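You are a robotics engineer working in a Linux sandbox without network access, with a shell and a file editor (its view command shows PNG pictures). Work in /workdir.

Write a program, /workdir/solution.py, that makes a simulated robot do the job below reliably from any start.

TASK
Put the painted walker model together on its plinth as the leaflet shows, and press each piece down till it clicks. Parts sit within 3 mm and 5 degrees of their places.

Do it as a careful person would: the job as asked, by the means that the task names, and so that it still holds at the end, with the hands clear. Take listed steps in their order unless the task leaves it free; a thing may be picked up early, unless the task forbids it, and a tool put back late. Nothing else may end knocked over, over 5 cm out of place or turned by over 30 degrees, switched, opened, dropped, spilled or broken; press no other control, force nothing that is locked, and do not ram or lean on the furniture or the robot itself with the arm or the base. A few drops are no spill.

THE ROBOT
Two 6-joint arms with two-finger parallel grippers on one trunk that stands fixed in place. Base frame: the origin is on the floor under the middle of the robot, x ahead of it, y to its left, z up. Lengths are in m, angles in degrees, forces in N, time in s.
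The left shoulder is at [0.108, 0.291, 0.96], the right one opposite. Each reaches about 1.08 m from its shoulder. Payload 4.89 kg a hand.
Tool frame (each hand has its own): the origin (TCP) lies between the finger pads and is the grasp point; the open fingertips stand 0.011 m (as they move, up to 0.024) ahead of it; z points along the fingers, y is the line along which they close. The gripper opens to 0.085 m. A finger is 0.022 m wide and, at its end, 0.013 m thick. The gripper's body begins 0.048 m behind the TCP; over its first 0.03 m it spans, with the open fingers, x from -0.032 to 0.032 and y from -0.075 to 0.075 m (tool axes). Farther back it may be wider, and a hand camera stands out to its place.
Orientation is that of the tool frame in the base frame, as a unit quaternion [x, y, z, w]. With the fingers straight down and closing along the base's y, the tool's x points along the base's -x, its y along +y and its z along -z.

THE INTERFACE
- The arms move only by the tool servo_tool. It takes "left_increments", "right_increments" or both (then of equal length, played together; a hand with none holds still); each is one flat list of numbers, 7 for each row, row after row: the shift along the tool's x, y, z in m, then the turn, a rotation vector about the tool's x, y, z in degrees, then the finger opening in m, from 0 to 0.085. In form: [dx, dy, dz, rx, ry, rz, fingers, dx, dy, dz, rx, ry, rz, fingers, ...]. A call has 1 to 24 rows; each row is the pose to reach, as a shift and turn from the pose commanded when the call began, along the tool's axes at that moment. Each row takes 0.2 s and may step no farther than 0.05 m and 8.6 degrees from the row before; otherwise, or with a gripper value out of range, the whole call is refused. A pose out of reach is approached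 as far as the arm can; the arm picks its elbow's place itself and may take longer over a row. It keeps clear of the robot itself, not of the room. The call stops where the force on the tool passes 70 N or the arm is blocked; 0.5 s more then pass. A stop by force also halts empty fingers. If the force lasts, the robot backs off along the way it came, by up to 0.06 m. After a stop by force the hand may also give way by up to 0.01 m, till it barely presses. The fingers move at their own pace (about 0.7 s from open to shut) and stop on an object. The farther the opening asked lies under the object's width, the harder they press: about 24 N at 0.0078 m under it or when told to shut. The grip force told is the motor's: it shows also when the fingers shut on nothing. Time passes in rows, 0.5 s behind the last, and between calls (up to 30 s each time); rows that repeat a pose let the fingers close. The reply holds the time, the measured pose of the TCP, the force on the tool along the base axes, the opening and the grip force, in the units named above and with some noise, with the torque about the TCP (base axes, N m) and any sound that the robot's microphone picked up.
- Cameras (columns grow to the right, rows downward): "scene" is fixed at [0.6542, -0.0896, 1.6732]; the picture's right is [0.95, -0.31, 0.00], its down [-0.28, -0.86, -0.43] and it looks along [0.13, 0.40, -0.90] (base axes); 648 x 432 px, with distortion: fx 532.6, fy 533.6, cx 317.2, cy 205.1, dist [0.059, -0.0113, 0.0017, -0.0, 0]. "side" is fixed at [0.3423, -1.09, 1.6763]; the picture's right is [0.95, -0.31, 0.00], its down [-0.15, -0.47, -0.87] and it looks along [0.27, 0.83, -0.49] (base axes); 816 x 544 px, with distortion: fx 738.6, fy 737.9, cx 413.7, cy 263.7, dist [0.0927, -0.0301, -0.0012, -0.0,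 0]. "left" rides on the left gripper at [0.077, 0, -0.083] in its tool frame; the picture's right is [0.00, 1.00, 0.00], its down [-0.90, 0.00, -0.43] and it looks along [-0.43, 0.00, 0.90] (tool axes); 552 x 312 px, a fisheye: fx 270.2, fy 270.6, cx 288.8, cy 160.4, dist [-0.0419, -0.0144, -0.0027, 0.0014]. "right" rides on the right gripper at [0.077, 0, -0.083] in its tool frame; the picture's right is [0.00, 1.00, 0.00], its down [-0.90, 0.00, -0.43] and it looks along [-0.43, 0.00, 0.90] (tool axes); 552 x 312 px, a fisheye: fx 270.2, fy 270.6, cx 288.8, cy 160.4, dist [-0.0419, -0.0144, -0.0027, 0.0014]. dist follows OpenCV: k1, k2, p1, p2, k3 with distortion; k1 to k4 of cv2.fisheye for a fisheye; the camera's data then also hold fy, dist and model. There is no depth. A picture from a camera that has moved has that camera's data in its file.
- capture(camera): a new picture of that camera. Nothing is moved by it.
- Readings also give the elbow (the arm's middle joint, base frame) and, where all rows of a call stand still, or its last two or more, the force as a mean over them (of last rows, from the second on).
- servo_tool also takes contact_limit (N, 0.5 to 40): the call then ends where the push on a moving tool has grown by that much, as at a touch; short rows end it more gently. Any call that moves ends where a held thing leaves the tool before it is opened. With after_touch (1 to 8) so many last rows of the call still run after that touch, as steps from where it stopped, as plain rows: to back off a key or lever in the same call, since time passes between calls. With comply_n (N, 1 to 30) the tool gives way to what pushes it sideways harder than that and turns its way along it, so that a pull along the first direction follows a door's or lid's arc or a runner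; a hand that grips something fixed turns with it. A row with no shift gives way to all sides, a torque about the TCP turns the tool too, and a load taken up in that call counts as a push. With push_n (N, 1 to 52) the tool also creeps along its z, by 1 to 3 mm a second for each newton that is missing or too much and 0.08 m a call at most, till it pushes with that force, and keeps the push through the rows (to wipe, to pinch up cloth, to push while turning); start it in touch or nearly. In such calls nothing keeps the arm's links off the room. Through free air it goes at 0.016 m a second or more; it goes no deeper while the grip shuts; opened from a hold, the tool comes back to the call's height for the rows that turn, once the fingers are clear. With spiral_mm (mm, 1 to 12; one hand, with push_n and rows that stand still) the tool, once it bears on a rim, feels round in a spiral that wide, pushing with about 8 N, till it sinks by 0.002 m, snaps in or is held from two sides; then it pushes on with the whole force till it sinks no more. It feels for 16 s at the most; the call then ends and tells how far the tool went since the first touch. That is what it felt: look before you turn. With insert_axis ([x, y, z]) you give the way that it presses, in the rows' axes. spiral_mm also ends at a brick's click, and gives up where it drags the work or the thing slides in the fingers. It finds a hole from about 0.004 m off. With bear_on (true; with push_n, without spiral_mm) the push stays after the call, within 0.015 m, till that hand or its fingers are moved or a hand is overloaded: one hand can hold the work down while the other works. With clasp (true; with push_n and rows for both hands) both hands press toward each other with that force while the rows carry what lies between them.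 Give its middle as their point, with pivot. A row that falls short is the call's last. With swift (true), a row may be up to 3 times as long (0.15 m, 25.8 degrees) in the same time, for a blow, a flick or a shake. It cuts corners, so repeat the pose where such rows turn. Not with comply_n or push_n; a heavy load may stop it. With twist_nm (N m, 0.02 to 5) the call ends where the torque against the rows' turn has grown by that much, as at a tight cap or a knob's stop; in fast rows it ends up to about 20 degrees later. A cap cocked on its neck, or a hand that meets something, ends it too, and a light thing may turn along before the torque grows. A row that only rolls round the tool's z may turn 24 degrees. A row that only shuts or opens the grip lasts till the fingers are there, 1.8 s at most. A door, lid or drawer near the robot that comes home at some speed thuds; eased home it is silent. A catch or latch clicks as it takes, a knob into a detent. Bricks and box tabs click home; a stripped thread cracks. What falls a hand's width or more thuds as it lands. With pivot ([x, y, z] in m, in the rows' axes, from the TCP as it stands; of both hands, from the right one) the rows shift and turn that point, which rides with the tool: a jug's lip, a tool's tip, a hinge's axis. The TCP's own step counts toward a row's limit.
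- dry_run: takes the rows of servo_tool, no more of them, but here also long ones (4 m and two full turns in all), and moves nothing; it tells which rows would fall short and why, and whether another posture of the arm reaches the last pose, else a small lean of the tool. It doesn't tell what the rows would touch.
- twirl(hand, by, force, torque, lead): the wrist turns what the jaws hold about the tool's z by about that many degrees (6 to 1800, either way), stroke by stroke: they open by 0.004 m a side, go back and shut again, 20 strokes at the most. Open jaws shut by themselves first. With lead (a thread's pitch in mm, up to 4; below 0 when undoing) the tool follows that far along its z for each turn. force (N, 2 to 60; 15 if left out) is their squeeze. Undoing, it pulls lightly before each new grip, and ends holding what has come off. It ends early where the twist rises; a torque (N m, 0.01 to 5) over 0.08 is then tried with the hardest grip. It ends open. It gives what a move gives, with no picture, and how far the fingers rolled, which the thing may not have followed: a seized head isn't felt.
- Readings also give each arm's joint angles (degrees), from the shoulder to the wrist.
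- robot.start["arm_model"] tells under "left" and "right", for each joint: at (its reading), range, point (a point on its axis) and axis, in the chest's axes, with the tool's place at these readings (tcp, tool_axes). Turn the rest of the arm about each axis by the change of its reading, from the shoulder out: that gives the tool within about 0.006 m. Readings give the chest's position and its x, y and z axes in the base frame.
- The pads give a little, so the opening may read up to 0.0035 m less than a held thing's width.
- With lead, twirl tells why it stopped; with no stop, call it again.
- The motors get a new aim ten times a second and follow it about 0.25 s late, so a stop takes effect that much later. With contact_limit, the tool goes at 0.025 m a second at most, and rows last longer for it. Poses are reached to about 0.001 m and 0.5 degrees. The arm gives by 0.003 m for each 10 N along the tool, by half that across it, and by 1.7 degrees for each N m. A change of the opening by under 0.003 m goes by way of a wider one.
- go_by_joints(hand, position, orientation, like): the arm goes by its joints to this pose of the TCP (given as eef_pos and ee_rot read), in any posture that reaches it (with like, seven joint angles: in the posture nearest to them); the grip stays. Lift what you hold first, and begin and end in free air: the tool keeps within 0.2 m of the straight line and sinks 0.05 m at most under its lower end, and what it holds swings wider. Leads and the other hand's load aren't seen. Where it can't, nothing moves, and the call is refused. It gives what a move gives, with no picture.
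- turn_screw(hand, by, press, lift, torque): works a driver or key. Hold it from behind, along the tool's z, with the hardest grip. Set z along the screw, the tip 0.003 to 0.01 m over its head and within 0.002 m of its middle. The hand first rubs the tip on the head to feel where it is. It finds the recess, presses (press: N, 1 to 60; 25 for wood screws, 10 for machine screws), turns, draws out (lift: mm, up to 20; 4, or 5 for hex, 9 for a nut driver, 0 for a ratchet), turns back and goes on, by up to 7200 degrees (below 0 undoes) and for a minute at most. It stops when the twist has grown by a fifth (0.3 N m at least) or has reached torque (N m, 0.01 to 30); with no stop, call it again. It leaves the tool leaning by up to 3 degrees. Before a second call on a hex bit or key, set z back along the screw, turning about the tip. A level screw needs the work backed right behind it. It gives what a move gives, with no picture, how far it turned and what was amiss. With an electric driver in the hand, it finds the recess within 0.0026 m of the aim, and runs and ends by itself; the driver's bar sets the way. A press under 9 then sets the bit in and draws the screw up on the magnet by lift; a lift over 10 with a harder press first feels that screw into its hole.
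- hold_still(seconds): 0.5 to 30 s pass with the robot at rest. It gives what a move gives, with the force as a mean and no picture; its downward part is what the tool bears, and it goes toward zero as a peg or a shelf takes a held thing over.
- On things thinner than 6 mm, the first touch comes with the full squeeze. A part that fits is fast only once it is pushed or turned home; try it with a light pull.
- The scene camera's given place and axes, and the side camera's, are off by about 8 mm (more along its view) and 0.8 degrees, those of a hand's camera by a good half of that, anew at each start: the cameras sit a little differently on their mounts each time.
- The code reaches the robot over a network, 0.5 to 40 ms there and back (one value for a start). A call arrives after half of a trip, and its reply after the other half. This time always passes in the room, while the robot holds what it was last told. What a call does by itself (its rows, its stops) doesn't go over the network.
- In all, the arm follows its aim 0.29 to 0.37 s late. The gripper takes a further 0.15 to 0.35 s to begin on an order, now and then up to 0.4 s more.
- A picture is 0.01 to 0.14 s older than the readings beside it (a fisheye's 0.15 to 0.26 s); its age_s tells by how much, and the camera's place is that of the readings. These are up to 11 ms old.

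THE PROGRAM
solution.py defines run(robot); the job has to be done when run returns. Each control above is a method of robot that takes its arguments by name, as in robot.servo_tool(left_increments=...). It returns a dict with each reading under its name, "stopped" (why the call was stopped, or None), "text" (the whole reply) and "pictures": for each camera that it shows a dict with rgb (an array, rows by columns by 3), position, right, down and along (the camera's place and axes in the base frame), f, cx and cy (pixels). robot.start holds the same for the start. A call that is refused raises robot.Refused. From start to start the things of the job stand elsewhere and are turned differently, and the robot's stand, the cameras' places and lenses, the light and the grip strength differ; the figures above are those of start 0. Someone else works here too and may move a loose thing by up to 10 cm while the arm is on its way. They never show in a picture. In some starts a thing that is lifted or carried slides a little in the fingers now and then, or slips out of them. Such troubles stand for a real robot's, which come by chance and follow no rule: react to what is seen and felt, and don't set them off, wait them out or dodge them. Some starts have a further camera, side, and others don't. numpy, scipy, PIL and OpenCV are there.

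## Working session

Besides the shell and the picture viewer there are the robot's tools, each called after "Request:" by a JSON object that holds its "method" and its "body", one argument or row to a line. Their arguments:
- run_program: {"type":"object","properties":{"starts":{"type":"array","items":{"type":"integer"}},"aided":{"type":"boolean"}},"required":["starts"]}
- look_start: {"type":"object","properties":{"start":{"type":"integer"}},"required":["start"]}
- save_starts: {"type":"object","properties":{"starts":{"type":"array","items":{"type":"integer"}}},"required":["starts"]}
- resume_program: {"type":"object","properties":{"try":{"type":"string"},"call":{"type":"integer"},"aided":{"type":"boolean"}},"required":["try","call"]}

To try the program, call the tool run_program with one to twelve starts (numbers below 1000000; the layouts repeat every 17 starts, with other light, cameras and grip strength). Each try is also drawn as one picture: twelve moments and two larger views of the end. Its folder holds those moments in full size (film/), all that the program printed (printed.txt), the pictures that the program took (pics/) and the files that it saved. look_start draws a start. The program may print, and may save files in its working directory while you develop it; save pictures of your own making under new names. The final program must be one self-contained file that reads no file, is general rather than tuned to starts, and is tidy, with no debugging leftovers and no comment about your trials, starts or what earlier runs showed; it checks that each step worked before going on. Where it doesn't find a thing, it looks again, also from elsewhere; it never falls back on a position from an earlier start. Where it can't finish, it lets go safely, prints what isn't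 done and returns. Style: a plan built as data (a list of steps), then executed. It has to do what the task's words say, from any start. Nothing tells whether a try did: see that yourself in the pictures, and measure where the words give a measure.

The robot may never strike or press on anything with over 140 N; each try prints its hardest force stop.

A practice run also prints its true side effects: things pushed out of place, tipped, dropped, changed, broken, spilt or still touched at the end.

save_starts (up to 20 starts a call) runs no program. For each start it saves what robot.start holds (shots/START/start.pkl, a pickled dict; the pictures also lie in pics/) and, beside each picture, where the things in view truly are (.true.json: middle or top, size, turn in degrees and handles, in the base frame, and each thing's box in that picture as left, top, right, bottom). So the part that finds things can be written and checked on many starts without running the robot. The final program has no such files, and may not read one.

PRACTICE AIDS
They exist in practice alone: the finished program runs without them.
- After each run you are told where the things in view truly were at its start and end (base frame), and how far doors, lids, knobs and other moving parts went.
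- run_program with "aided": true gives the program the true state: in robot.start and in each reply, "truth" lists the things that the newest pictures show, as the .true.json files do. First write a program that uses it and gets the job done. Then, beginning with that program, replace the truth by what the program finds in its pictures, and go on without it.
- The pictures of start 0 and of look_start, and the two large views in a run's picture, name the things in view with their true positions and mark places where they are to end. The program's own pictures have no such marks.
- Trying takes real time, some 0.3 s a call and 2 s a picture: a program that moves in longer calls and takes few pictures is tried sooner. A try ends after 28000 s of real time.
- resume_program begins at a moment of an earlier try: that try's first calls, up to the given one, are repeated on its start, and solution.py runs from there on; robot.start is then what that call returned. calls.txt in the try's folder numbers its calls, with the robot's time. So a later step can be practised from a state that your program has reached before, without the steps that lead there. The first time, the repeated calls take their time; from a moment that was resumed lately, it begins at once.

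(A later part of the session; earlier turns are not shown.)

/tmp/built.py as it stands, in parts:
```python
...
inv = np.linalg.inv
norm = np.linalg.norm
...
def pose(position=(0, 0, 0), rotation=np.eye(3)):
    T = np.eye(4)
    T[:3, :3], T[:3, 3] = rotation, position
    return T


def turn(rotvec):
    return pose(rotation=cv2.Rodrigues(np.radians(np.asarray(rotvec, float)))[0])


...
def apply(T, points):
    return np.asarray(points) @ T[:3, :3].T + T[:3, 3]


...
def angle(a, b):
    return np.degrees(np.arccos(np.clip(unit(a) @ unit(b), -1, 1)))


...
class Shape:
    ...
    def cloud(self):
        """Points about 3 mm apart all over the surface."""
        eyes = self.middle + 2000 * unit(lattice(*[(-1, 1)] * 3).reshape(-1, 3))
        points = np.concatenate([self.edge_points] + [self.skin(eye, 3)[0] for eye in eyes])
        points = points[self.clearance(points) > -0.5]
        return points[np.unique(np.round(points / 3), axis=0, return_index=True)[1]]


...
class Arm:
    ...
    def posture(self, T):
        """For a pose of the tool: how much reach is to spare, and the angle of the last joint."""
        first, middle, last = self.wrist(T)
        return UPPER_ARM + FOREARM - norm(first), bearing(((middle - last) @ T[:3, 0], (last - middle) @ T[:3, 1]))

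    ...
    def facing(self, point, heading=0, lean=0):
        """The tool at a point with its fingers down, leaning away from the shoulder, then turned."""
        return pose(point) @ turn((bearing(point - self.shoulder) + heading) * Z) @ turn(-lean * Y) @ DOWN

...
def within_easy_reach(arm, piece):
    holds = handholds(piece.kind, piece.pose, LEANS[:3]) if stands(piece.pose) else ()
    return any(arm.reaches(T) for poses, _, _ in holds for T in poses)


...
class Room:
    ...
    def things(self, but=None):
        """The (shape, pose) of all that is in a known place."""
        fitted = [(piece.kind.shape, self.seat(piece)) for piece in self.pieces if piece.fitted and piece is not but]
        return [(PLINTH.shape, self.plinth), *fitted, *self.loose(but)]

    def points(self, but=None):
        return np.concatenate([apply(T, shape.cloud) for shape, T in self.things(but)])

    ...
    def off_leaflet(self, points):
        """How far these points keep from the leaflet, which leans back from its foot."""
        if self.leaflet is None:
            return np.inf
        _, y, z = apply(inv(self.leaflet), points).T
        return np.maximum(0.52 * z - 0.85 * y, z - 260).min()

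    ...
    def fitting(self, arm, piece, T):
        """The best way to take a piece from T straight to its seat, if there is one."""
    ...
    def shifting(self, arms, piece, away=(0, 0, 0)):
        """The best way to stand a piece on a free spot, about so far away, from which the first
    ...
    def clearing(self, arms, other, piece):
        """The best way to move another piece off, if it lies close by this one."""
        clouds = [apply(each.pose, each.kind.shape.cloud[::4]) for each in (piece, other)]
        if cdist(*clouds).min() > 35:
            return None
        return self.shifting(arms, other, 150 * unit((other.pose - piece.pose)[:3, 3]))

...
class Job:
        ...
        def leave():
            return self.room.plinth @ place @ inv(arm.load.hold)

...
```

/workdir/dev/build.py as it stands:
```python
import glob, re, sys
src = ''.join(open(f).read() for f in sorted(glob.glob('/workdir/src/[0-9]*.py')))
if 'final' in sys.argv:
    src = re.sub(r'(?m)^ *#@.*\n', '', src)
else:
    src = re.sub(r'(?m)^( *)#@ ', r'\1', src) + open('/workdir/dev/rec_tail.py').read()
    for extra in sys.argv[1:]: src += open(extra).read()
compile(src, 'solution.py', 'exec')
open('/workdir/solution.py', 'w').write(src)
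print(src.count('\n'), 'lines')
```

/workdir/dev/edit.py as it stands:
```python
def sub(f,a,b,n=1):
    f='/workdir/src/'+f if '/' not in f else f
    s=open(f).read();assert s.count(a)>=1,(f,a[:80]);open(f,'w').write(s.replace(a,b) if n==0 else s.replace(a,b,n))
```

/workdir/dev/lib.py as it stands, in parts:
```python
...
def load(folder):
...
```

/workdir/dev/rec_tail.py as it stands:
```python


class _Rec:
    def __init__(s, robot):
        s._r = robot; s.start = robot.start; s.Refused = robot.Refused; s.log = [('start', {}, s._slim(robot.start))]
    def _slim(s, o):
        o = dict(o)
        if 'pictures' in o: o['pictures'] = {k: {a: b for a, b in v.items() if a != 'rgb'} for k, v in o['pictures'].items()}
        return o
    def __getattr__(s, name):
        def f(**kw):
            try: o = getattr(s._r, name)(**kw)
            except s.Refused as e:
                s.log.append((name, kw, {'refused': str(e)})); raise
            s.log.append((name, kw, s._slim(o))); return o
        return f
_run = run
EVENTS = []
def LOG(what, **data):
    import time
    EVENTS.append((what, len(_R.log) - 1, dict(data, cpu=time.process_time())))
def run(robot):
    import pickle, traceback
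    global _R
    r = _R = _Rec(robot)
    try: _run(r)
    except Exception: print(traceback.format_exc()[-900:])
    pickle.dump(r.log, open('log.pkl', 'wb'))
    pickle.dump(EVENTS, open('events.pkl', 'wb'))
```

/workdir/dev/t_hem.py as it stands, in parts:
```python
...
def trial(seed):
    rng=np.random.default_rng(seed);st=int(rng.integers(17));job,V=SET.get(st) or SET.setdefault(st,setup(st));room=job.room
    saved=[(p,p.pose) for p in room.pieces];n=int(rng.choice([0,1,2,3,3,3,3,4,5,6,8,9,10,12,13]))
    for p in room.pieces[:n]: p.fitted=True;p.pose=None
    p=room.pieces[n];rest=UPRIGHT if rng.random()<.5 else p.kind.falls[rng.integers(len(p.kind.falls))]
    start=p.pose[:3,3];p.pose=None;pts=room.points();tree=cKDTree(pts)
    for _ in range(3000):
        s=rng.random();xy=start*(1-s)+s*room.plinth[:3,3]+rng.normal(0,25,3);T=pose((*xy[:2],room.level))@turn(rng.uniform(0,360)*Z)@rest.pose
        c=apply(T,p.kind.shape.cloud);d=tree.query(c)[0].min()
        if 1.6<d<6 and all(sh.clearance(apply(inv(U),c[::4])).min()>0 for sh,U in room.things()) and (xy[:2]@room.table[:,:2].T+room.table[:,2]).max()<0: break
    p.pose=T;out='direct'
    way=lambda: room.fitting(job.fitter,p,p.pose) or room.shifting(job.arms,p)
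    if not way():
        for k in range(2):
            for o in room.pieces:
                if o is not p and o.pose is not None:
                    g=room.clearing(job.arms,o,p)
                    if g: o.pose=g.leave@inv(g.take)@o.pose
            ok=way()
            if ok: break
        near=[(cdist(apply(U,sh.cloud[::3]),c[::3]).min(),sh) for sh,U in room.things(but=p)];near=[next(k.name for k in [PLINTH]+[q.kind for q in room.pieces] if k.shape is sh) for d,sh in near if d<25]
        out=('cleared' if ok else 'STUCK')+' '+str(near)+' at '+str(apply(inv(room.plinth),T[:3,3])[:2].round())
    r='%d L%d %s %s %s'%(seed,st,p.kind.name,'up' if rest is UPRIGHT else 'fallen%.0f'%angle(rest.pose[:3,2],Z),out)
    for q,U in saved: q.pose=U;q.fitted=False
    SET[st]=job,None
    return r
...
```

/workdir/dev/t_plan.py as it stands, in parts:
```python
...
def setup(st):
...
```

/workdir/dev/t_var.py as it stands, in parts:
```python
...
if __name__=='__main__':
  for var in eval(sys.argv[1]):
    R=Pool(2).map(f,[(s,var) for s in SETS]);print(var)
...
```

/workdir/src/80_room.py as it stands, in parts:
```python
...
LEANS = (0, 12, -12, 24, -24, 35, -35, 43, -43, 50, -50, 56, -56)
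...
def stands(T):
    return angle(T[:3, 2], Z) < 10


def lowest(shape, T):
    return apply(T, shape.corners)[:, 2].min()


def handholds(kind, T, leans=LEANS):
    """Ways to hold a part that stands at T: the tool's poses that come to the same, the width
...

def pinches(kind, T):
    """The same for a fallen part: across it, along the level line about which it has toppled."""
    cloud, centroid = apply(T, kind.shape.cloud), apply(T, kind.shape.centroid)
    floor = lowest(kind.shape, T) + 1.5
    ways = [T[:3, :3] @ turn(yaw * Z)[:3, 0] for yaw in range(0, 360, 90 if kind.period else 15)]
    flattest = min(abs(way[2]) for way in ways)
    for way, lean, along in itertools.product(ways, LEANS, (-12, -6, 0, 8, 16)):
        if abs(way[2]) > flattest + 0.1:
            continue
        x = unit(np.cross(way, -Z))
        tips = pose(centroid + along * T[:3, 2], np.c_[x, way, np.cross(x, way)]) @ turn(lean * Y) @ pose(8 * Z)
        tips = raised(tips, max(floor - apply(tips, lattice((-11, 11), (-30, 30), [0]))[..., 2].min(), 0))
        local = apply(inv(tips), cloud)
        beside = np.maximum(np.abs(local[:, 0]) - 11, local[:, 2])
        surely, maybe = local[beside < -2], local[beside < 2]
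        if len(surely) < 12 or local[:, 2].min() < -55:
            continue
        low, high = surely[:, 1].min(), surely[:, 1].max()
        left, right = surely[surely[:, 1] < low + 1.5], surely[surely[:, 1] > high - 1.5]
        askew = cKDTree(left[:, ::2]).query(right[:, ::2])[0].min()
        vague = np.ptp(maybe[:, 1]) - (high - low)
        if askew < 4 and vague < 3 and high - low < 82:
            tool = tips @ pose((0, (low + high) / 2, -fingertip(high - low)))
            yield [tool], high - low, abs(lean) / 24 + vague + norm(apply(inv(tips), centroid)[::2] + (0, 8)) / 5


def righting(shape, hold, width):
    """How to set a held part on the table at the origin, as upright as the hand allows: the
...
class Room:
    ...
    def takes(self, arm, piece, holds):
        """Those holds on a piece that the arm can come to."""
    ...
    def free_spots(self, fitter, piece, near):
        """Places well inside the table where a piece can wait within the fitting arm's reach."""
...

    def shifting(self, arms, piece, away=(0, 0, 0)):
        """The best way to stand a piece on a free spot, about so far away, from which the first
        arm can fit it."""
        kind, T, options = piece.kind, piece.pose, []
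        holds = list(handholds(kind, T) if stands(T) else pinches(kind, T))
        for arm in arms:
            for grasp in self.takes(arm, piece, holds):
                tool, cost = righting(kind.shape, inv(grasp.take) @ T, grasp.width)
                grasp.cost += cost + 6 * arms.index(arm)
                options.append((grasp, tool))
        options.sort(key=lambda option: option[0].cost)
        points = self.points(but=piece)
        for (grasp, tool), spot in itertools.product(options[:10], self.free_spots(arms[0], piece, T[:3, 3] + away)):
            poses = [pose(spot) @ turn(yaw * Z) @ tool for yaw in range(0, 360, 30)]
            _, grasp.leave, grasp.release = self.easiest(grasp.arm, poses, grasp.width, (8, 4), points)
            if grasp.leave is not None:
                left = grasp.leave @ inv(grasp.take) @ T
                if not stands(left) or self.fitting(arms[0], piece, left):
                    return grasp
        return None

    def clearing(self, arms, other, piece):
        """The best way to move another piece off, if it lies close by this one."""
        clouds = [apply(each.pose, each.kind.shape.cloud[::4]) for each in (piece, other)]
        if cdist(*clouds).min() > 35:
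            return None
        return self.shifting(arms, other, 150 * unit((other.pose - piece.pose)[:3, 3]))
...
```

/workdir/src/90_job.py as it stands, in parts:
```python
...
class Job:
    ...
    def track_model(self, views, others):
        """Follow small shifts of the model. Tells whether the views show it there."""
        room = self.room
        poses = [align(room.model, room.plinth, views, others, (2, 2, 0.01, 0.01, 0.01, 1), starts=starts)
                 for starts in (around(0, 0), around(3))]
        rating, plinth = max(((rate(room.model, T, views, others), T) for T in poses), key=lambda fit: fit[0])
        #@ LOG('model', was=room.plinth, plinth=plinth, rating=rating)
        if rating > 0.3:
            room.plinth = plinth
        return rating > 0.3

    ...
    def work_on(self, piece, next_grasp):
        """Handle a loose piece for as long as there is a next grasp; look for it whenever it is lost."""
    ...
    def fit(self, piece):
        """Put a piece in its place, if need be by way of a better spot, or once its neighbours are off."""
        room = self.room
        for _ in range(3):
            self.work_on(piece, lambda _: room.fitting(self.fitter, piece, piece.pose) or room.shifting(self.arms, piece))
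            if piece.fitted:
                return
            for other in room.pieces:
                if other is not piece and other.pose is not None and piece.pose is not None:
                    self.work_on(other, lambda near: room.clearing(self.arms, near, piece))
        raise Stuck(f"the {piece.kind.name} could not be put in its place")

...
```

```bash
cd /workdir/dev; cat > t_gen.py <<'EOF'
"""planner on shuffled layouts"""
from t_plan import *
SET={}
def trial(seed):
    rng=np.random.default_rng(seed);st=seed%17
    if st not in SET:
        job,_=setup(st);SET[st]=job,[apply(p.pose,p.kind.shape.middle) for p in job.room.pieces],job.room.clutter
    job,spots,cl=SET[st];room=job.room
    for p in room.pieces: p.fitted=False
    for _ in range(400):
        for p,k in zip(room.pieces,rng.permutation(14)): p.pose=pose((*spots[k][:2],room.level))@turn(rng.uniform(0,360)*Z)@pose(-p.kind.shape.middle*(1,1,0))
        C=[apply(T,s.cloud[::6])[:,:2] for s,T in room.things()]
        if min(cdist(a,b).min() for a,b in itertools.combinations(C,2))>16 and min(room.off_leaflet(np.c_[c,0*c[:,0]+room.level]) for c in C)>15: break
    room.table=ConvexHull(room.points()[:,:2]).equations;out=[]
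    def do(p,g):
        p.pose=g.leave@inv(g.take)@p.pose
        if g.fits: p.fitted=True;p.pose=None
    def gather():
        for q in room.pieces:
            g=q.pose is not None and not within_easy_reach(job.fitter,q) and room.shifting(job.arms,q)
            if g: do(q,g)
    for i,p in enumerate(room.pieces):
        if i in(0,2): gather()
        for r in range(3):
            for _ in range(3):
                g=not p.fitted and (room.fitting(job.fitter,p,p.pose) or room.shifting(job.arms,p))
                if g: do(p,g)
            if p.fitted: break
            for o in room.pieces:
                g=o is not p and o.pose is not None and room.clearing(job.arms,o,p)
                if g: do(o,g);out.append('cleared')
        if not p.fitted:
            out.append('STUCK %s at %s spare %s'%(p.kind.name,p.pose[:2,3].round(),[round(a.posture(a.facing(p.pose[:3,3]+10*Z))[0]) for a in job.arms]));p.fitted=True;p.pose=None
    return '%d L%d %s'%(seed,st,out)
if __name__=='__main__':
    from multiprocessing import Pool
    R=[]
    for l in Pool(2).imap_unordered(trial,range(int(sys.argv[1]),int(sys.argv[2]))):
        R.append(l)
        if '[]' not in l: print(l,flush=True)
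    print(len(R),sum('STUCK' in l for l in R))
EOF
time OMP_NUM_THREADS=1 OPENBLAS_NUM_THREADS=1 timeout 575 python3 t_gen.py 0 51
```

```text
46 L12 ['STUCK torso at [1045.   30.] spare [-134, -158]']
51 1
real	3m54.792s
user	7m32.963s
sys	0m1.346s
```

```bash
cd /workdir/dev; python3 - <<'EOF'
from edit import sub
sub('80_room.py','''def pinches(kind, T):
    """The same for a fallen part: across it, along the level line about which it has toppled."""
    cloud, centroid = apply(T, kind.shape.cloud), apply(T, kind.shape.centroid)
    floor = lowest(kind.shape, T) + 1.5
    ways = [T[:3, :3] @ turn(yaw * Z)[:3, 0] for yaw in range(0, 360, 90 if kind.period else 15)]
    flattest = min(abs(way[2]) for way in ways)
    for way, lean, along in itertools.product(ways, LEANS, (-12, -6, 0, 8, 16)):
        if abs(way[2]) > flattest + 0.1:
            continue
''','''def compass(step):
    return [turn(yaw * Z)[:3, 0] for yaw in range(0, 360, step)]


def hinges(kind, T):
    """The level lines across a fallen part, about which it has toppled."""
    ways = [T[:3, :3] @ way for way in compass(90 if kind.period else 15)]
    flattest = min(abs(way[2]) for way in ways)
    return [way for way in ways if abs(way[2]) < flattest + 0.1]


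def pinches(kind, T, ways, slack):
    """The same as `handholds` for a part at any pose, closing along any of these ways. The pads
    meet it opposite each other, to within `slack`."""
    cloud, centroid = apply(T, kind.shape.cloud), apply(T, kind.shape.centroid)
    floor = lowest(kind.shape, T) + 1.5
    for way, lean, along in itertools.product(ways, LEANS, (-12, -6, 0, 8, 16)):
''')
sub('80_room.py','if askew < 4 and vague < 3 and high - low < 82:','if max(askew, vague + 1) < slack and high - low < 82:')
sub('80_room.py','abs(lean) / 24 + vague + norm(','abs(lean) / 24 + vague + max(askew - 4, 0) + norm(')
sub('80_room.py','''    def shifting(self, arms, piece, away=(0, 0, 0)):
        """The best way to stand a piece on a free spot, about so far away, from which the first
        arm can fit it."""
        kind, T, options = piece.kind, piece.pose, []
        holds = list(handholds(kind, T) if stands(T) else pinches(kind, T))
        for arm in arms:
            for grasp in self.takes(arm, piece, holds):
                tool, cost = righting(kind.shape, inv(grasp.take) @ T, grasp.width)
                grasp.cost += cost + 6 * arms.index(arm)
                options.append((grasp, tool))
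        options.sort(key=lambda option: option[0].cost)
        points = self.points(but=piece)
        for (grasp, tool), spot in itertools.product(options[:10], self.free_spots(arms[0], piece, T[:3, 3] + away)):
''','''    def shifting(self, arms, piece, away=(0, 0, 0)):
        """The best way to stand a piece on a free spot about so far away."""
        kind, T, options = piece.kind, piece.pose, []
        holds = list(handholds(kind, T) if stands(T) else pinches(kind, T, hinges(kind, T), 4))
        for arm in arms:
            for grasp in self.takes(arm, piece, holds):
                tool, cost = righting(kind.shape, inv(grasp.take) @ T, grasp.width)
                grasp.cost += cost + 6 * arms.index(arm)
                options.append((grasp, tool))
        return self.placing(arms[0], piece, options, T[:3, 3] + away)

    def freeing(self, arms, piece):
        """The best way to lift a piece out of a tight place by any hold, and lay it down as it lay."""
        kind, T = piece.kind, piece.pose
        holds = list(pinches(kind, T, compass(15), 9))
        foot = np.r_[apply(T, kind.shape.middle)[:2], lowest(kind.shape, T)]
        options = [(grasp, pose(-foot) @ grasp.take) for arm in arms for grasp in self.takes(arm, piece, holds)]
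        return self.placing(arms[0], piece, options, foot)

    def placing(self, fitter, piece, options, near):
        """Of some grasps, each with the tool's pose to leave the piece at the origin: the best
        that brings it to a free spot. If it then stands, it can be fitted from there."""
        T, points = piece.pose, self.points(but=piece)
        options = sorted(options, key=lambda option: option[0].cost)[:10]
        for (grasp, tool), spot in itertools.product(options, self.free_spots(fitter, piece, near)):
''')
sub('80_room.py','self.fitting(arms[0], piece, left)','self.fitting(fitter, piece, left)')
sub('90_job.py','''        room = self.room
        for _ in range(3):
            self.work_on(piece, lambda _: room.fitting(self.fitter, piece, piece.pose) or room.shifting(self.arms, piece))
''','''        room, arms = self.room, self.arms
        for anyhow in (False, True, True):
            self.work_on(piece, lambda _: (room.fitting(self.fitter, piece, piece.pose) or room.shifting(arms, piece)
                                           or anyhow and room.freeing(arms, piece)))
''')
sub('90_job.py','room.clearing(self.arms, near, piece)','room.clearing(arms, near, piece)')
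sub('/workdir/dev/t_hem.py',"            if ok: break\n","""            if ok: break
            t0=time.time();g=room.freeing(job.arms,p)
            if g: p.pose=g.leave@inv(g.take)@p.pose;note='freed c%.0f w%.0f lean %.0f %.0fs '%(g.cost,g.width,angle(g.take[:3,2],-Z),time.time()-t0)
            ok=way()
            if ok: break
""")
sub('/workdir/dev/t_hem.py',"out='direct'","out='direct';note=''")
sub('/workdir/dev/t_hem.py',"out=('cleared'","out=note+('cleared'")
sub('/workdir/dev/t_hem.py',"range(int(sys.argv[1]),int(sys.argv[2]))","eval(sys.argv[1])")
EOF
time OMP_NUM_THREADS=1 OPENBLAS_NUM_THREADS=1 timeout 570 python3 t_hem.py 16,21,34,37,45,49,93,96,110,118,119
```

```text
21 L5 claw arm fallen66 freed c1 w61 lean 12 17s cleared ['plinth'] at [74. 74.]
16 L9 cockpit up freed c6 w28 lean 24 29s cleared ['plinth'] at [23. 77.]
34 L1 red leg fallen94 freed c4 w65 lean 0 13s cleared ['plinth'] at [-101.  -39.]
37 L2 drill arm fallen66 freed c2 w61 lean 0 13s cleared ['plinth'] at [-71.  76.]
45 L15 cockpit fallen90 cleared [] at [-174.  -81.]
49 L0 torso fallen125 cleared [] at [ 21. 197.]
96 L14 drill arm fallen94 freed c1 w60 lean 0 15s cleared ['plinth'] at [-61. 107.]
93 L16 radar dish fallen69 freed c1 w25 lean 0 20s cleared ['plinth'] at [-85.  66.]
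118 L6 signal pod fallen118 freed c4 w26 lean 12 23s cleared ['plinth'] at [ 95. -19.]
110 L10 signal pod fallen139 freed c9 w26 lean 12 31s cleared ['plinth'] at [ 95. -29.]
119 L7 radar dish fallen158 freed c7 w26 lean 24 20s cleared ['plinth'] at [-92. -10.]
11 0
real	2m29.178s
user	4m27.460s
sys	0m1.156s
```

```bash
cd /workdir/dev; cat > drop_tail.py <<'EOF'


_plain = _Rec.__getattr__
_rng = np.random.default_rng()
_count = Counter()
def _dropping(s, name):
    f = _plain(s, name)
    if name != 'servo_tool': return f
    def g(**kw):
        key = next(k for k in kw if k.endswith('_increments'))
        arm = next(a for a in JOB.arms if a.side == key.split('_')[0]); rows = np.array(kw[key]).reshape(-1, 7)
        if arm.load and len(rows) >= 12 and 'contact_limit' not in kw and np.abs(rows[:, :3]).max() > .08 and _count[id(arm.load.shape)] < 1 and _rng.random() < .4:
            _count[id(arm.load.shape)] += 1
            k = _rng.integers(4, len(rows) - 4); rows = rows[:k + 4].copy(); rows[k:, 6] = min(arm.width / 1000 + .015, .085)
            o = dict(f(**{key: rows.ravel().tolist()})); o['stopped'] = 'the held thing left the tool'
            LOG('dropped', row=int(k))
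            return o
        return f(**kw)
    return g
_Rec.__getattr__ = _dropping
EOF
python3 build.py drop_tail.py
```

```text
1806 lines
```

Request:
{"method": "run_program", "body": {
  "starts": [58,0,1,2,5,8,11,13],
  "aided": true
}}

```text
start 58: the program ran to its end; ended at 4001 s after 1395 calls; force stops 0; side effects: none; picture: runs/016_start58/film.png
truly, at the start (base frame, m): walker plinth middle [0.812, 0.175, 0.763], turned -90.0 degrees; red leg middle [0.894, 0.434, 0.772], turned -172.0 degrees; yellow leg middle [1.053, -0.021, 0.772], turned -85.0 degrees; hip block middle [0.808, 0.311, 0.752], turned 93.0 degrees; green torso middle [1.007, 0.173, 0.762], turned -18.0 degrees; cream cockpit middle [0.942, 0.384, 0.756], turned -137.0 degrees; black engine middle [0.757, 0.046, 0.756], turned 128.0 degrees; copper exhaust pipe middle [0.794, -0.042, 0.759], turned -102.0 degrees; copper exhaust pipe middle [0.862, -0.055, 0.759], turned 12.0 degrees; drill arm middle [0.948, 0.273, 0.769], turned -3.0 degrees; red shoulder dome middle [0.823, 0.038, 0.748], turned 0.0 degrees; claw arm middle [0.997, 0.046, 0.769], turned -27.0 degrees; yellow shoulder dome middle [0.878, -0.01, 0.748], turned -93.0 degrees; white signal pod middle [0.744, -0.023, 0.751], turned -152.0 degrees; radar dish middle [0.786, 0.39, 0.75], turned -177.0 degrees; round battlement middle [0.778, -0.09, 0.749], turned -90.0 degrees
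truly, at the end (base frame, m): walker plinth middle [0.809, 0.174, 0.763], turned -90.0 degrees; red leg middle [0.807, 0.194, 0.795], turned -90.0 degrees; yellow leg middle [0.807, 0.154, 0.795], turned -91.0 degrees; hip block middle [0.81, 0.174, 0.833], turned 90.0 degrees; green torso middle [0.81, 0.174, 0.861], turned -91.0 degrees; cream cockpit middle [0.78, 0.175, 0.861], turned -91.0 degrees; black engine middle [0.839, 0.174, 0.861], turned 90.0 degrees; copper exhaust pipe middle [0.839, 0.186, 0.889], turned -109.0 degrees; copper exhaust pipe middle [0.839, 0.162, 0.889], turned 124.0 degrees; drill arm middle [0.788, 0.218, 0.85], turned -91.0 degrees; red shoulder dome middle [0.845, 0.28, 0.748], turned -27.0 degrees; claw arm middle [0.788, 0.13, 0.85], turned -90.0 degrees; yellow shoulder dome middle [0.878, -0.01, 0.748], turned -93.0 degrees; white signal pod middle [0.744, -0.023, 0.751], turned -152.0 degrees; radar dish middle [0.891, 0.334, 0.75], turned -122.0 degrees; cork holder middle [0.4, 0.675, 0.868], turned 0.0 degrees
Stopped: the red dome could not be put in its place. Not done: fit the red dome, fit the yellow dome, fit the signal pod, fit the radar dish, look the model over.

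start 0: the program ran to its end; ended at 1317 s after 546 calls; force stops 0; side effects: none; picture: runs/016_start0/film.png
truly, at the start (base frame, m): walker plinth middle [0.717, 0.225, 0.763], turned -89.0 degrees; red leg middle [0.669, 0.335, 0.772], turned -179.0 degrees; yellow leg middle [0.692, 0.042, 0.772], turned -37.0 degrees; hip block middle [0.968, 0.401, 0.752], turned -32.0 degrees; green torso middle [0.941, 0.23, 0.762], turned -62.0 degrees; cream cockpit middle [0.769, 0.352, 0.756], turned -165.0 degrees; black engine middle [0.88, 0.043, 0.756], turned 163.0 degrees; copper exhaust pipe middle [0.795, 0.075, 0.759], turned 160.0 degrees; copper exhaust pipe middle [0.905, 0.144, 0.759], turned -112.0 degrees; drill arm middle [0.874, 0.483, 0.769], turned 127.0 degrees; red shoulder dome middle [0.83, 0.371, 0.748], turned -166.0 degrees; claw arm middle [0.838, 0.174, 0.769], turned -31.0 degrees; yellow shoulder dome middle [0.788, 0.01, 0.748], turned 114.0 degrees; white signal pod middle [0.849, 0.293, 0.751], turned -62.0 degrees; radar dish middle [0.73, 0.446, 0.75], turned -137.0 degrees; round battlement middle [0.678, -0.04, 0.749], turned -90.0 degrees
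truly, at the end (base frame, m): walker plinth middle [0.716, 0.225, 0.763], turned -89.0 degrees; red leg middle [0.713, 0.245, 0.795], turned -89.0 degrees; yellow leg middle [0.714, 0.205, 0.795], turned -89.0 degrees; hip block middle [0.717, 0.225, 0.833], turned -89.0 degrees; green torso middle [0.716, 0.225, 0.861], turned -89.0 degrees; cream cockpit middle [0.686, 0.225, 0.861], turned -88.0 degrees; black engine middle [0.746, 0.226, 0.861], turned 91.0 degrees; copper exhaust pipe middle [0.746, 0.214, 0.889], turned 87.0 degrees; copper exhaust pipe middle [0.745, 0.238, 0.889], turned 176.0 degrees; drill arm middle [0.693, 0.268, 0.85], turned -89.0 degrees; red shoulder dome middle [0.716, 0.269, 0.881], turned 93.0 degrees; claw arm middle [0.696, 0.181, 0.85], turned -88.0 degrees; yellow shoulder dome middle [0.718, 0.181, 0.881], turned 114.0 degrees; white signal pod middle [0.717, 0.225, 0.888], turned -89.0 degrees; radar dish middle [0.717, 0.225, 0.902], turned -136.0 degrees; cork holder middle [0.3, 0.725, 0.868], turned 0.0 degrees

start 1: the program ran to its end; ended at 1145 s after 439 calls; force stops 0; side effects: wk stack0 on the floor; picture: runs/016_start1/film.png
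truly, at the start (base frame, m): walker plinth middle [0.754, 0.276, 0.763], turned -91.0 degrees; red leg middle [0.737, 0.436, 0.772], turned 37.0 degrees; yellow leg middle [0.996, 0.248, 0.772], turned 162.0 degrees; hip block middle [0.8, 0.581, 0.752], turned -33.0 degrees; green torso middle [0.892, 0.361, 0.762], turned 166.0 degrees; cream cockpit middle [0.834, 0.505, 0.756], turned 159.0 degrees; black engine middle [0.808, 0.143, 0.756], turned -90.0 degrees; copper exhaust pipe middle [0.709, 0.11, 0.759], turned -43.0 degrees; copper exhaust pipe middle [0.807, 0.386, 0.759], turned 168.0 degrees; drill arm middle [0.892, 0.071, 0.769], turned 80.0 degrees; red shoulder dome middle [0.979, 0.32, 0.748], turned -90.0 degrees; claw arm middle [0.873, 0.209, 0.769], turned 65.0 degrees; yellow shoulder dome middle [0.683, 0.169, 0.748], turned -12.0 degrees; white signal pod middle [0.742, 0.158, 0.751], turned -30.0 degrees; radar dish middle [0.762, 0.514, 0.75], turned -62.0 degrees; round battlement middle [0.728, 0.01, 0.749], turned -90.0 degrees
truly, at the end (base frame, m): walker plinth middle [0.73, 0.294, 0.763], turned -91.0 degrees; red leg middle [0.728, 0.314, 0.795], turned -93.0 degrees; yellow leg middle [0.727, 0.274, 0.795], turned -92.0 degrees; hip block middle [0.73, 0.294, 0.833], turned 89.0 degrees; green torso middle [0.73, 0.294, 0.861], turned -91.0 degrees; cream cockpit middle [0.7, 0.295, 0.861], turned -91.0 degrees; black engine middle [0.759, 0.293, 0.861], turned -91.0 degrees; copper exhaust pipe middle [0.66, 0.13, 0.007], turned 109.0 degrees; copper exhaust pipe middle [0.76, 0.305, 0.889], turned 156.0 degrees; drill arm middle [0.892, 0.071, 0.769], turned 80.0 degrees; red shoulder dome middle [0.979, 0.32, 0.748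], turned -90.0 degrees; claw arm middle [0.873, 0.209, 0.769], turned 65.0 degrees; yellow shoulder dome middle [0.683, 0.169, 0.748], turned -12.0 degrees; white signal pod middle [0.742, 0.158, 0.751], turned -30.0 degrees; radar dish middle [0.762, 0.514, 0.75], turned -62.0 degrees; cork holder middle [0.35, 0.775, 0.868], turned 0.0 degrees
Stopped: the exhaust pipe was not found. Not done: fit the exhaust pipe, fit the drill arm, fit the claw arm, fit the red dome, fit the yellow dome, fit the signal pod, fit the radar dish, look the model over.

start 2: the program ran to its end; ended at 1663 s after 658 calls; force stops 0; side effects: none; picture: runs/016_start2/film.png
truly, at the start (base frame, m): walker plinth middle [0.712, 0.275, 0.763], turned -90.0 degrees; red leg middle [0.665, 0.465, 0.772], turned -21.0 degrees; yellow leg middle [0.879, 0.07, 0.772], turned 154.0 degrees; hip block middle [0.904, 0.513, 0.752], turned 24.0 degrees; green torso middle [0.835, 0.294, 0.762], turned -94.0 degrees; cream cockpit middle [0.898, 0.126, 0.756], turned 145.0 degrees; black engine middle [0.709, 0.094, 0.756], turned -116.0 degrees; copper exhaust pipe middle [0.623, 0.267, 0.759], turned 8.0 degrees; copper exhaust pipe middle [0.913, 0.203, 0.759], turned -73.0 degrees; drill arm middle [0.829, 0.417, 0.769], turned -140.0 degrees; red shoulder dome middle [0.753, 0.483, 0.748], turned -54.0 degrees; claw arm middle [0.939, 0.259, 0.769], turned 86.0 degrees; yellow shoulder dome middle [0.825, 0.163, 0.748], turned -138.0 degrees; white signal pod middle [0.776, 0.05, 0.751], turned 175.0 degrees; radar dish middle [0.718, 0.405, 0.75], turned 52.0 degrees; portcullis middle [0.735, -0.064, 0.767], turned -90.0 degrees
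truly, at the end (base frame, m): walker plinth middle [0.709, 0.277, 0.763], turned -89.0 degrees; red leg middle [0.706, 0.297, 0.795], turned -90.0 degrees; yellow leg middle [0.706, 0.257, 0.795], turned -90.0 degrees; hip block middle [0.71, 0.277, 0.833], turned -89.0 degrees; green torso middle [0.709, 0.277, 0.861], turned -89.0 degrees; cream cockpit middle [0.679, 0.277, 0.861], turned -90.0 degrees; black engine middle [0.739, 0.278, 0.861], turned 91.0 degrees; copper exhaust pipe middle [0.739, 0.266, 0.889], turned -141.0 degrees; copper exhaust pipe middle [0.739, 0.29, 0.889], turned -11.0 degrees; drill arm middle [0.687, 0.32, 0.85], turned -89.0 degrees; red shoulder dome middle [0.709, 0.321, 0.881], turned 59.0 degrees; claw arm middle [0.689, 0.233, 0.85], turned -89.0 degrees; yellow shoulder dome middle [0.761, 0.035, 0.754], turned 171.0 degrees; white signal pod middle [0.777, 0.052, 0.751], turned 171.0 degrees; radar dish middle [0.717, 0.41, 0.75], turned 53.0 degrees; cork holder middle [0.3, 0.775, 0.868], turned 0.0 degrees
Stopped: the yellow dome was not found. Not done: fit the yellow dome, fit the signal pod, fit the radar dish, look the model over.

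start 5: the program ran to its end; ended at 2298 s after 914 calls; force stops 0; side effects: wk pod on the floor; picture: runs/016_start5/film.png
truly, at the start (base frame, m): walker plinth middle [0.762, 0.275, 0.763], turned -90.0 degrees; red leg middle [0.946, 0.363, 0.772], turned 65.0 degrees; yellow leg middle [0.795, 0.136, 0.772], turned 15.0 degrees; hip block middle [0.735, 0.403, 0.752], turned -44.0 degrees; green torso middle [0.849, 0.421, 0.762], turned -32.0 degrees; cream cockpit middle [0.99, 0.491, 0.756], turned 103.0 degrees; black engine middle [1.016, 0.199, 0.756], turned -119.0 degrees; copper exhaust pipe middle [0.882, 0.139, 0.759], turned 4.0 degrees; copper exhaust pipe middle [0.682, 0.391, 0.759], turned -168.0 degrees; drill arm middle [0.727, 0.487, 0.769], turned 7.0 degrees; red shoulder dome middle [1.024, 0.413, 0.748], turned 107.0 degrees; claw arm middle [0.903, 0.246, 0.769], turned 115.0 degrees; yellow shoulder dome middle [0.879, 0.056, 0.748], turned -88.0 degrees; white signal pod middle [0.731, 0.091, 0.751], turned -150.0 degrees; radar dish middle [0.795, 0.558, 0.75], turned -83.0 degrees; round battlement middle [0.728, 0.01, 0.749], turned -90.0 degrees
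truly, at the end (base frame, m): walker plinth middle [0.761, 0.275, 0.763], turned -90.0 degrees; red leg middle [0.759, 0.295, 0.795], turned -91.0 degrees; yellow leg middle [0.758, 0.255, 0.795], turned -91.0 degrees; hip block middle [0.762, 0.275, 0.833], turned 90.0 degrees; green torso middle [0.761, 0.275, 0.861], turned -90.0 degrees; cream cockpit middle [0.731, 0.275, 0.861], turned -91.0 degrees; black engine middle [0.791, 0.275, 0.861], turned -90.0 degrees; copper exhaust pipe middle [0.791, 0.287, 0.889], turned 16.0 degrees; copper exhaust pipe middle [0.791, 0.263, 0.889], turned 119.0 degrees; drill arm middle [0.739, 0.318, 0.85], turned -90.0 degrees; red shoulder dome middle [0.762, 0.319, 0.881], turned -56.0 degrees; claw arm middle [0.74, 0.231, 0.85], turned -91.0 degrees; yellow shoulder dome middle [0.762, 0.231, 0.881], turned 174.0 degrees; white signal pod middle [0.614, 0.344, 0.01], turned 42.0 degrees; radar dish middle [0.793, 0.558, 0.75], turned -82.0 degrees
Stopped: the signal pod was not found. Not done: fit the signal pod, fit the radar dish, look the model over.

start 8: the program ran to its end; ended at 1771 s after 711 calls; force stops 0; side effects: wk pod on the floor; picture: runs/016_start8/film.png
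truly, at the start (base frame, m): walker plinth middle [0.728, 0.176, 0.763], turned -94.0 degrees; red leg middle [0.726, 0.039, 0.772], turned 70.0 degrees; yellow leg middle [0.834, 0.202, 0.772], turned 43.0 degrees; hip block middle [0.926, 0.307, 0.752], turned 83.0 degrees; green torso middle [0.938, 0.11, 0.762], turned 7.0 degrees; cream cockpit middle [0.747, 0.407, 0.756], turned -68.0 degrees; black engine middle [0.851, 0.3, 0.756], turned -8.0 degrees; copper exhaust pipe middle [0.664, 0.067, 0.759], turned 78.0 degrees; copper exhaust pipe middle [0.841, 0.053, 0.759], turned -145.0 degrees; drill arm middle [0.88, 0.398, 0.769], turned 25.0 degrees; red shoulder dome middle [0.65, 0.341, 0.748], turned 173.0 degrees; claw arm middle [0.953, 0.004, 0.769], turned 93.0 degrees; yellow shoulder dome middle [0.653, -0.024, 0.748], turned -160.0 degrees; white signal pod middle [0.843, 0.101, 0.751], turned 149.0 degrees; radar dish middle [0.777, 0.343, 0.75], turned -78.0 degrees; round battlement middle [0.678, -0.09, 0.749], turned -90.0 degrees
truly, at the end (base frame, m): walker plinth middle [0.724, 0.175, 0.763], turned -93.0 degrees; red leg middle [0.723, 0.195, 0.795], turned -93.0 degrees; yellow leg middle [0.72, 0.155, 0.795], turned -93.0 degrees; hip block middle [0.725, 0.175, 0.833], turned 87.0 degrees; green torso middle [0.725, 0.175, 0.861], turned -93.0 degrees; cream cockpit middle [0.695, 0.177, 0.861], turned -94.0 degrees; black engine middle [0.754, 0.173, 0.861], turned -93.0 degrees; copper exhaust pipe middle [0.753, 0.161, 0.889], turned -63.0 degrees; copper exhaust pipe middle [0.755, 0.185, 0.889], turned -85.0 degrees; drill arm middle [0.705, 0.219, 0.85], turned -93.0 degrees; red shoulder dome middle [0.728, 0.219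, 0.881], turned -23.0 degrees; claw arm middle [0.701, 0.132, 0.85], turned -94.0 degrees; yellow shoulder dome middle [0.722, 0.131, 0.881], turned 109.0 degrees; white signal pod middle [-0.304, 0.379, 0.011], turned -79.0 degrees; radar dish middle [0.699, 0.368, 0.75], turned 32.0 degrees; red thumb nut middle [0.372, 0.675, 0.824], turned 0.0 degrees
Stopped: the signal pod was not found. Not done: fit the signal pod, fit the radar dish, look the model over.

start 11: the program ran to its end; ended at 1807 s after 708 calls; force stops 0; side effects: none; picture: runs/016_start11/film.png
truly, at the start (base frame, m): walker plinth middle [0.713, 0.2, 0.763], turned -91.0 degrees; red leg middle [0.663, 0.426, 0.772], turned -119.0 degrees; yellow leg middle [0.74, 0.076, 0.772], turned -127.0 degrees; hip block middle [0.863, 0.309, 0.752], turned 70.0 degrees; green torso middle [0.861, 0.208, 0.762], turned -84.0 degrees; cream cockpit middle [0.808, 0.335, 0.756], turned 165.0 degrees; black engine middle [0.806, 0.409, 0.756], turned 156.0 degrees; copper exhaust pipe middle [0.866, 0.078, 0.759], turned -87.0 degrees; copper exhaust pipe middle [0.931, 0.09, 0.759], turned -162.0 degrees; drill arm middle [0.722, 0.557, 0.769], turned 179.0 degrees; red shoulder dome middle [0.917, 0.362, 0.748], turned 106.0 degrees; claw arm middle [0.816, 0.084, 0.769], turned -175.0 degrees; yellow shoulder dome middle [0.751, 0.345, 0.748], turned -53.0 degrees; white signal pod middle [0.685, 0.056, 0.751], turned 89.0 degrees; radar dish middle [0.698, 0.348, 0.75], turned -166.0 degrees; round battlement middle [0.678, -0.04, 0.749], turned -90.0 degrees
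truly, at the end (base frame, m): walker plinth middle [0.709, 0.2, 0.763], turned -91.0 degrees; red leg middle [0.707, 0.22, 0.795], turned -91.0 degrees; yellow leg middle [0.706, 0.18, 0.795], turned -91.0 degrees; hip block middle [0.71, 0.2, 0.833], turned -91.0 degrees; green torso middle [0.71, 0.2, 0.861], turned -91.0 degrees; cream cockpit middle [0.68, 0.2, 0.861], turned -91.0 degrees; black engine middle [0.739, 0.2, 0.861], turned 89.0 degrees; copper exhaust pipe middle [0.739, 0.212, 0.889], turned 40.0 degrees; copper exhaust pipe middle [0.739, 0.188, 0.889], turned -56.0 degrees; drill arm middle [0.688, 0.243, 0.85], turned -90.0 degrees; red shoulder dome middle [0.711, 0.244, 0.881], turned 14.0 degrees; claw arm middle [0.688, 0.156, 0.85], turned -91.0 degrees; yellow shoulder dome middle [0.71, 0.156, 0.881], turned -139.0 degrees; white signal pod middle [0.71, 0.2, 0.888], turned 89.0 degrees; radar dish middle [0.71, 0.2, 0.902], turned -167.0 degrees; red thumb nut middle [0.372, 0.725, 0.824], turned 0.0 degrees

start 13: the program ran to its end; ended at 1504 s after 609 calls; force stops 0; side effects: none; picture: runs/016_start13/film.png
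truly, at the start (base frame, m): walker plinth middle [0.769, -0.309, 0.763], turned -135.0 degrees; red leg middle [0.999, -0.157, 0.772], turned -131.0 degrees; yellow leg middle [0.783, -0.554, 0.772], turned 63.0 degrees; hip block middle [0.943, -0.122, 0.752], turned 62.0 degrees; green torso middle [0.904, -0.36, 0.762], turned 112.0 degrees; cream cockpit middle [1.077, -0.261, 0.756], turned 39.0 degrees; black engine middle [0.619, -0.354, 0.756], turned 37.0 degrees; copper exhaust pipe middle [0.796, -0.493, 0.759], turned -125.0 degrees; copper exhaust pipe middle [0.723, -0.536, 0.759], turned 154.0 degrees; drill arm middle [0.976, -0.273, 0.769], turned 76.0 degrees; red shoulder dome middle [0.866, -0.249, 0.748], turned 108.0 degrees; claw arm middle [0.889, -0.509, 0.769], turned 81.0 degrees; yellow shoulder dome middle [0.837, -0.428, 0.748], turned -47.0 degrees; white signal pod middle [0.669, -0.42, 0.751], turned 138.0 degrees; radar dish middle [0.848, -0.181, 0.75], turned 28.0 degrees; round battlement middle [0.557, -0.472, 0.749], turned -135.0 degrees
truly, at the end (base frame, m): walker plinth middle [0.763, -0.303, 0.763], turned -135.0 degrees; red leg middle [0.775, -0.287, 0.795], turned -135.0 degrees; yellow leg middle [0.747, -0.316, 0.795], turned -135.0 degrees; hip block middle [0.763, -0.304, 0.833], turned 45.0 degrees; green torso middle [0.763, -0.303, 0.861], turned -135.0 degrees; cream cockpit middle [0.742, -0.282, 0.861], turned -135.0 degrees; black engine middle [0.784, -0.324, 0.861], turned 45.0 degrees; copper exhaust pipe middle [0.792, -0.316, 0.889], turned -109.0 degrees; copper exhaust pipe middle [0.775, -0.333, 0.889], turned -116.0 degrees; drill arm middle [0.778, -0.257, 0.85], turned -134.0 degrees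; red shoulder dome middle [0.794, -0.272, 0.881], turned -87.0 degrees; claw arm middle [0.717, -0.32, 0.85], turned -135.0 degrees; yellow shoulder dome middle [0.732, -0.335, 0.881], turned 39.0 degrees; white signal pod middle [0.763, -0.304, 0.888], turned 45.0 degrees; radar dish middle [0.763, -0.304, 0.902], turned 30.0 degrees; portcullis middle [0.545, -0.565, 0.767], turned -135.0 degrees
```

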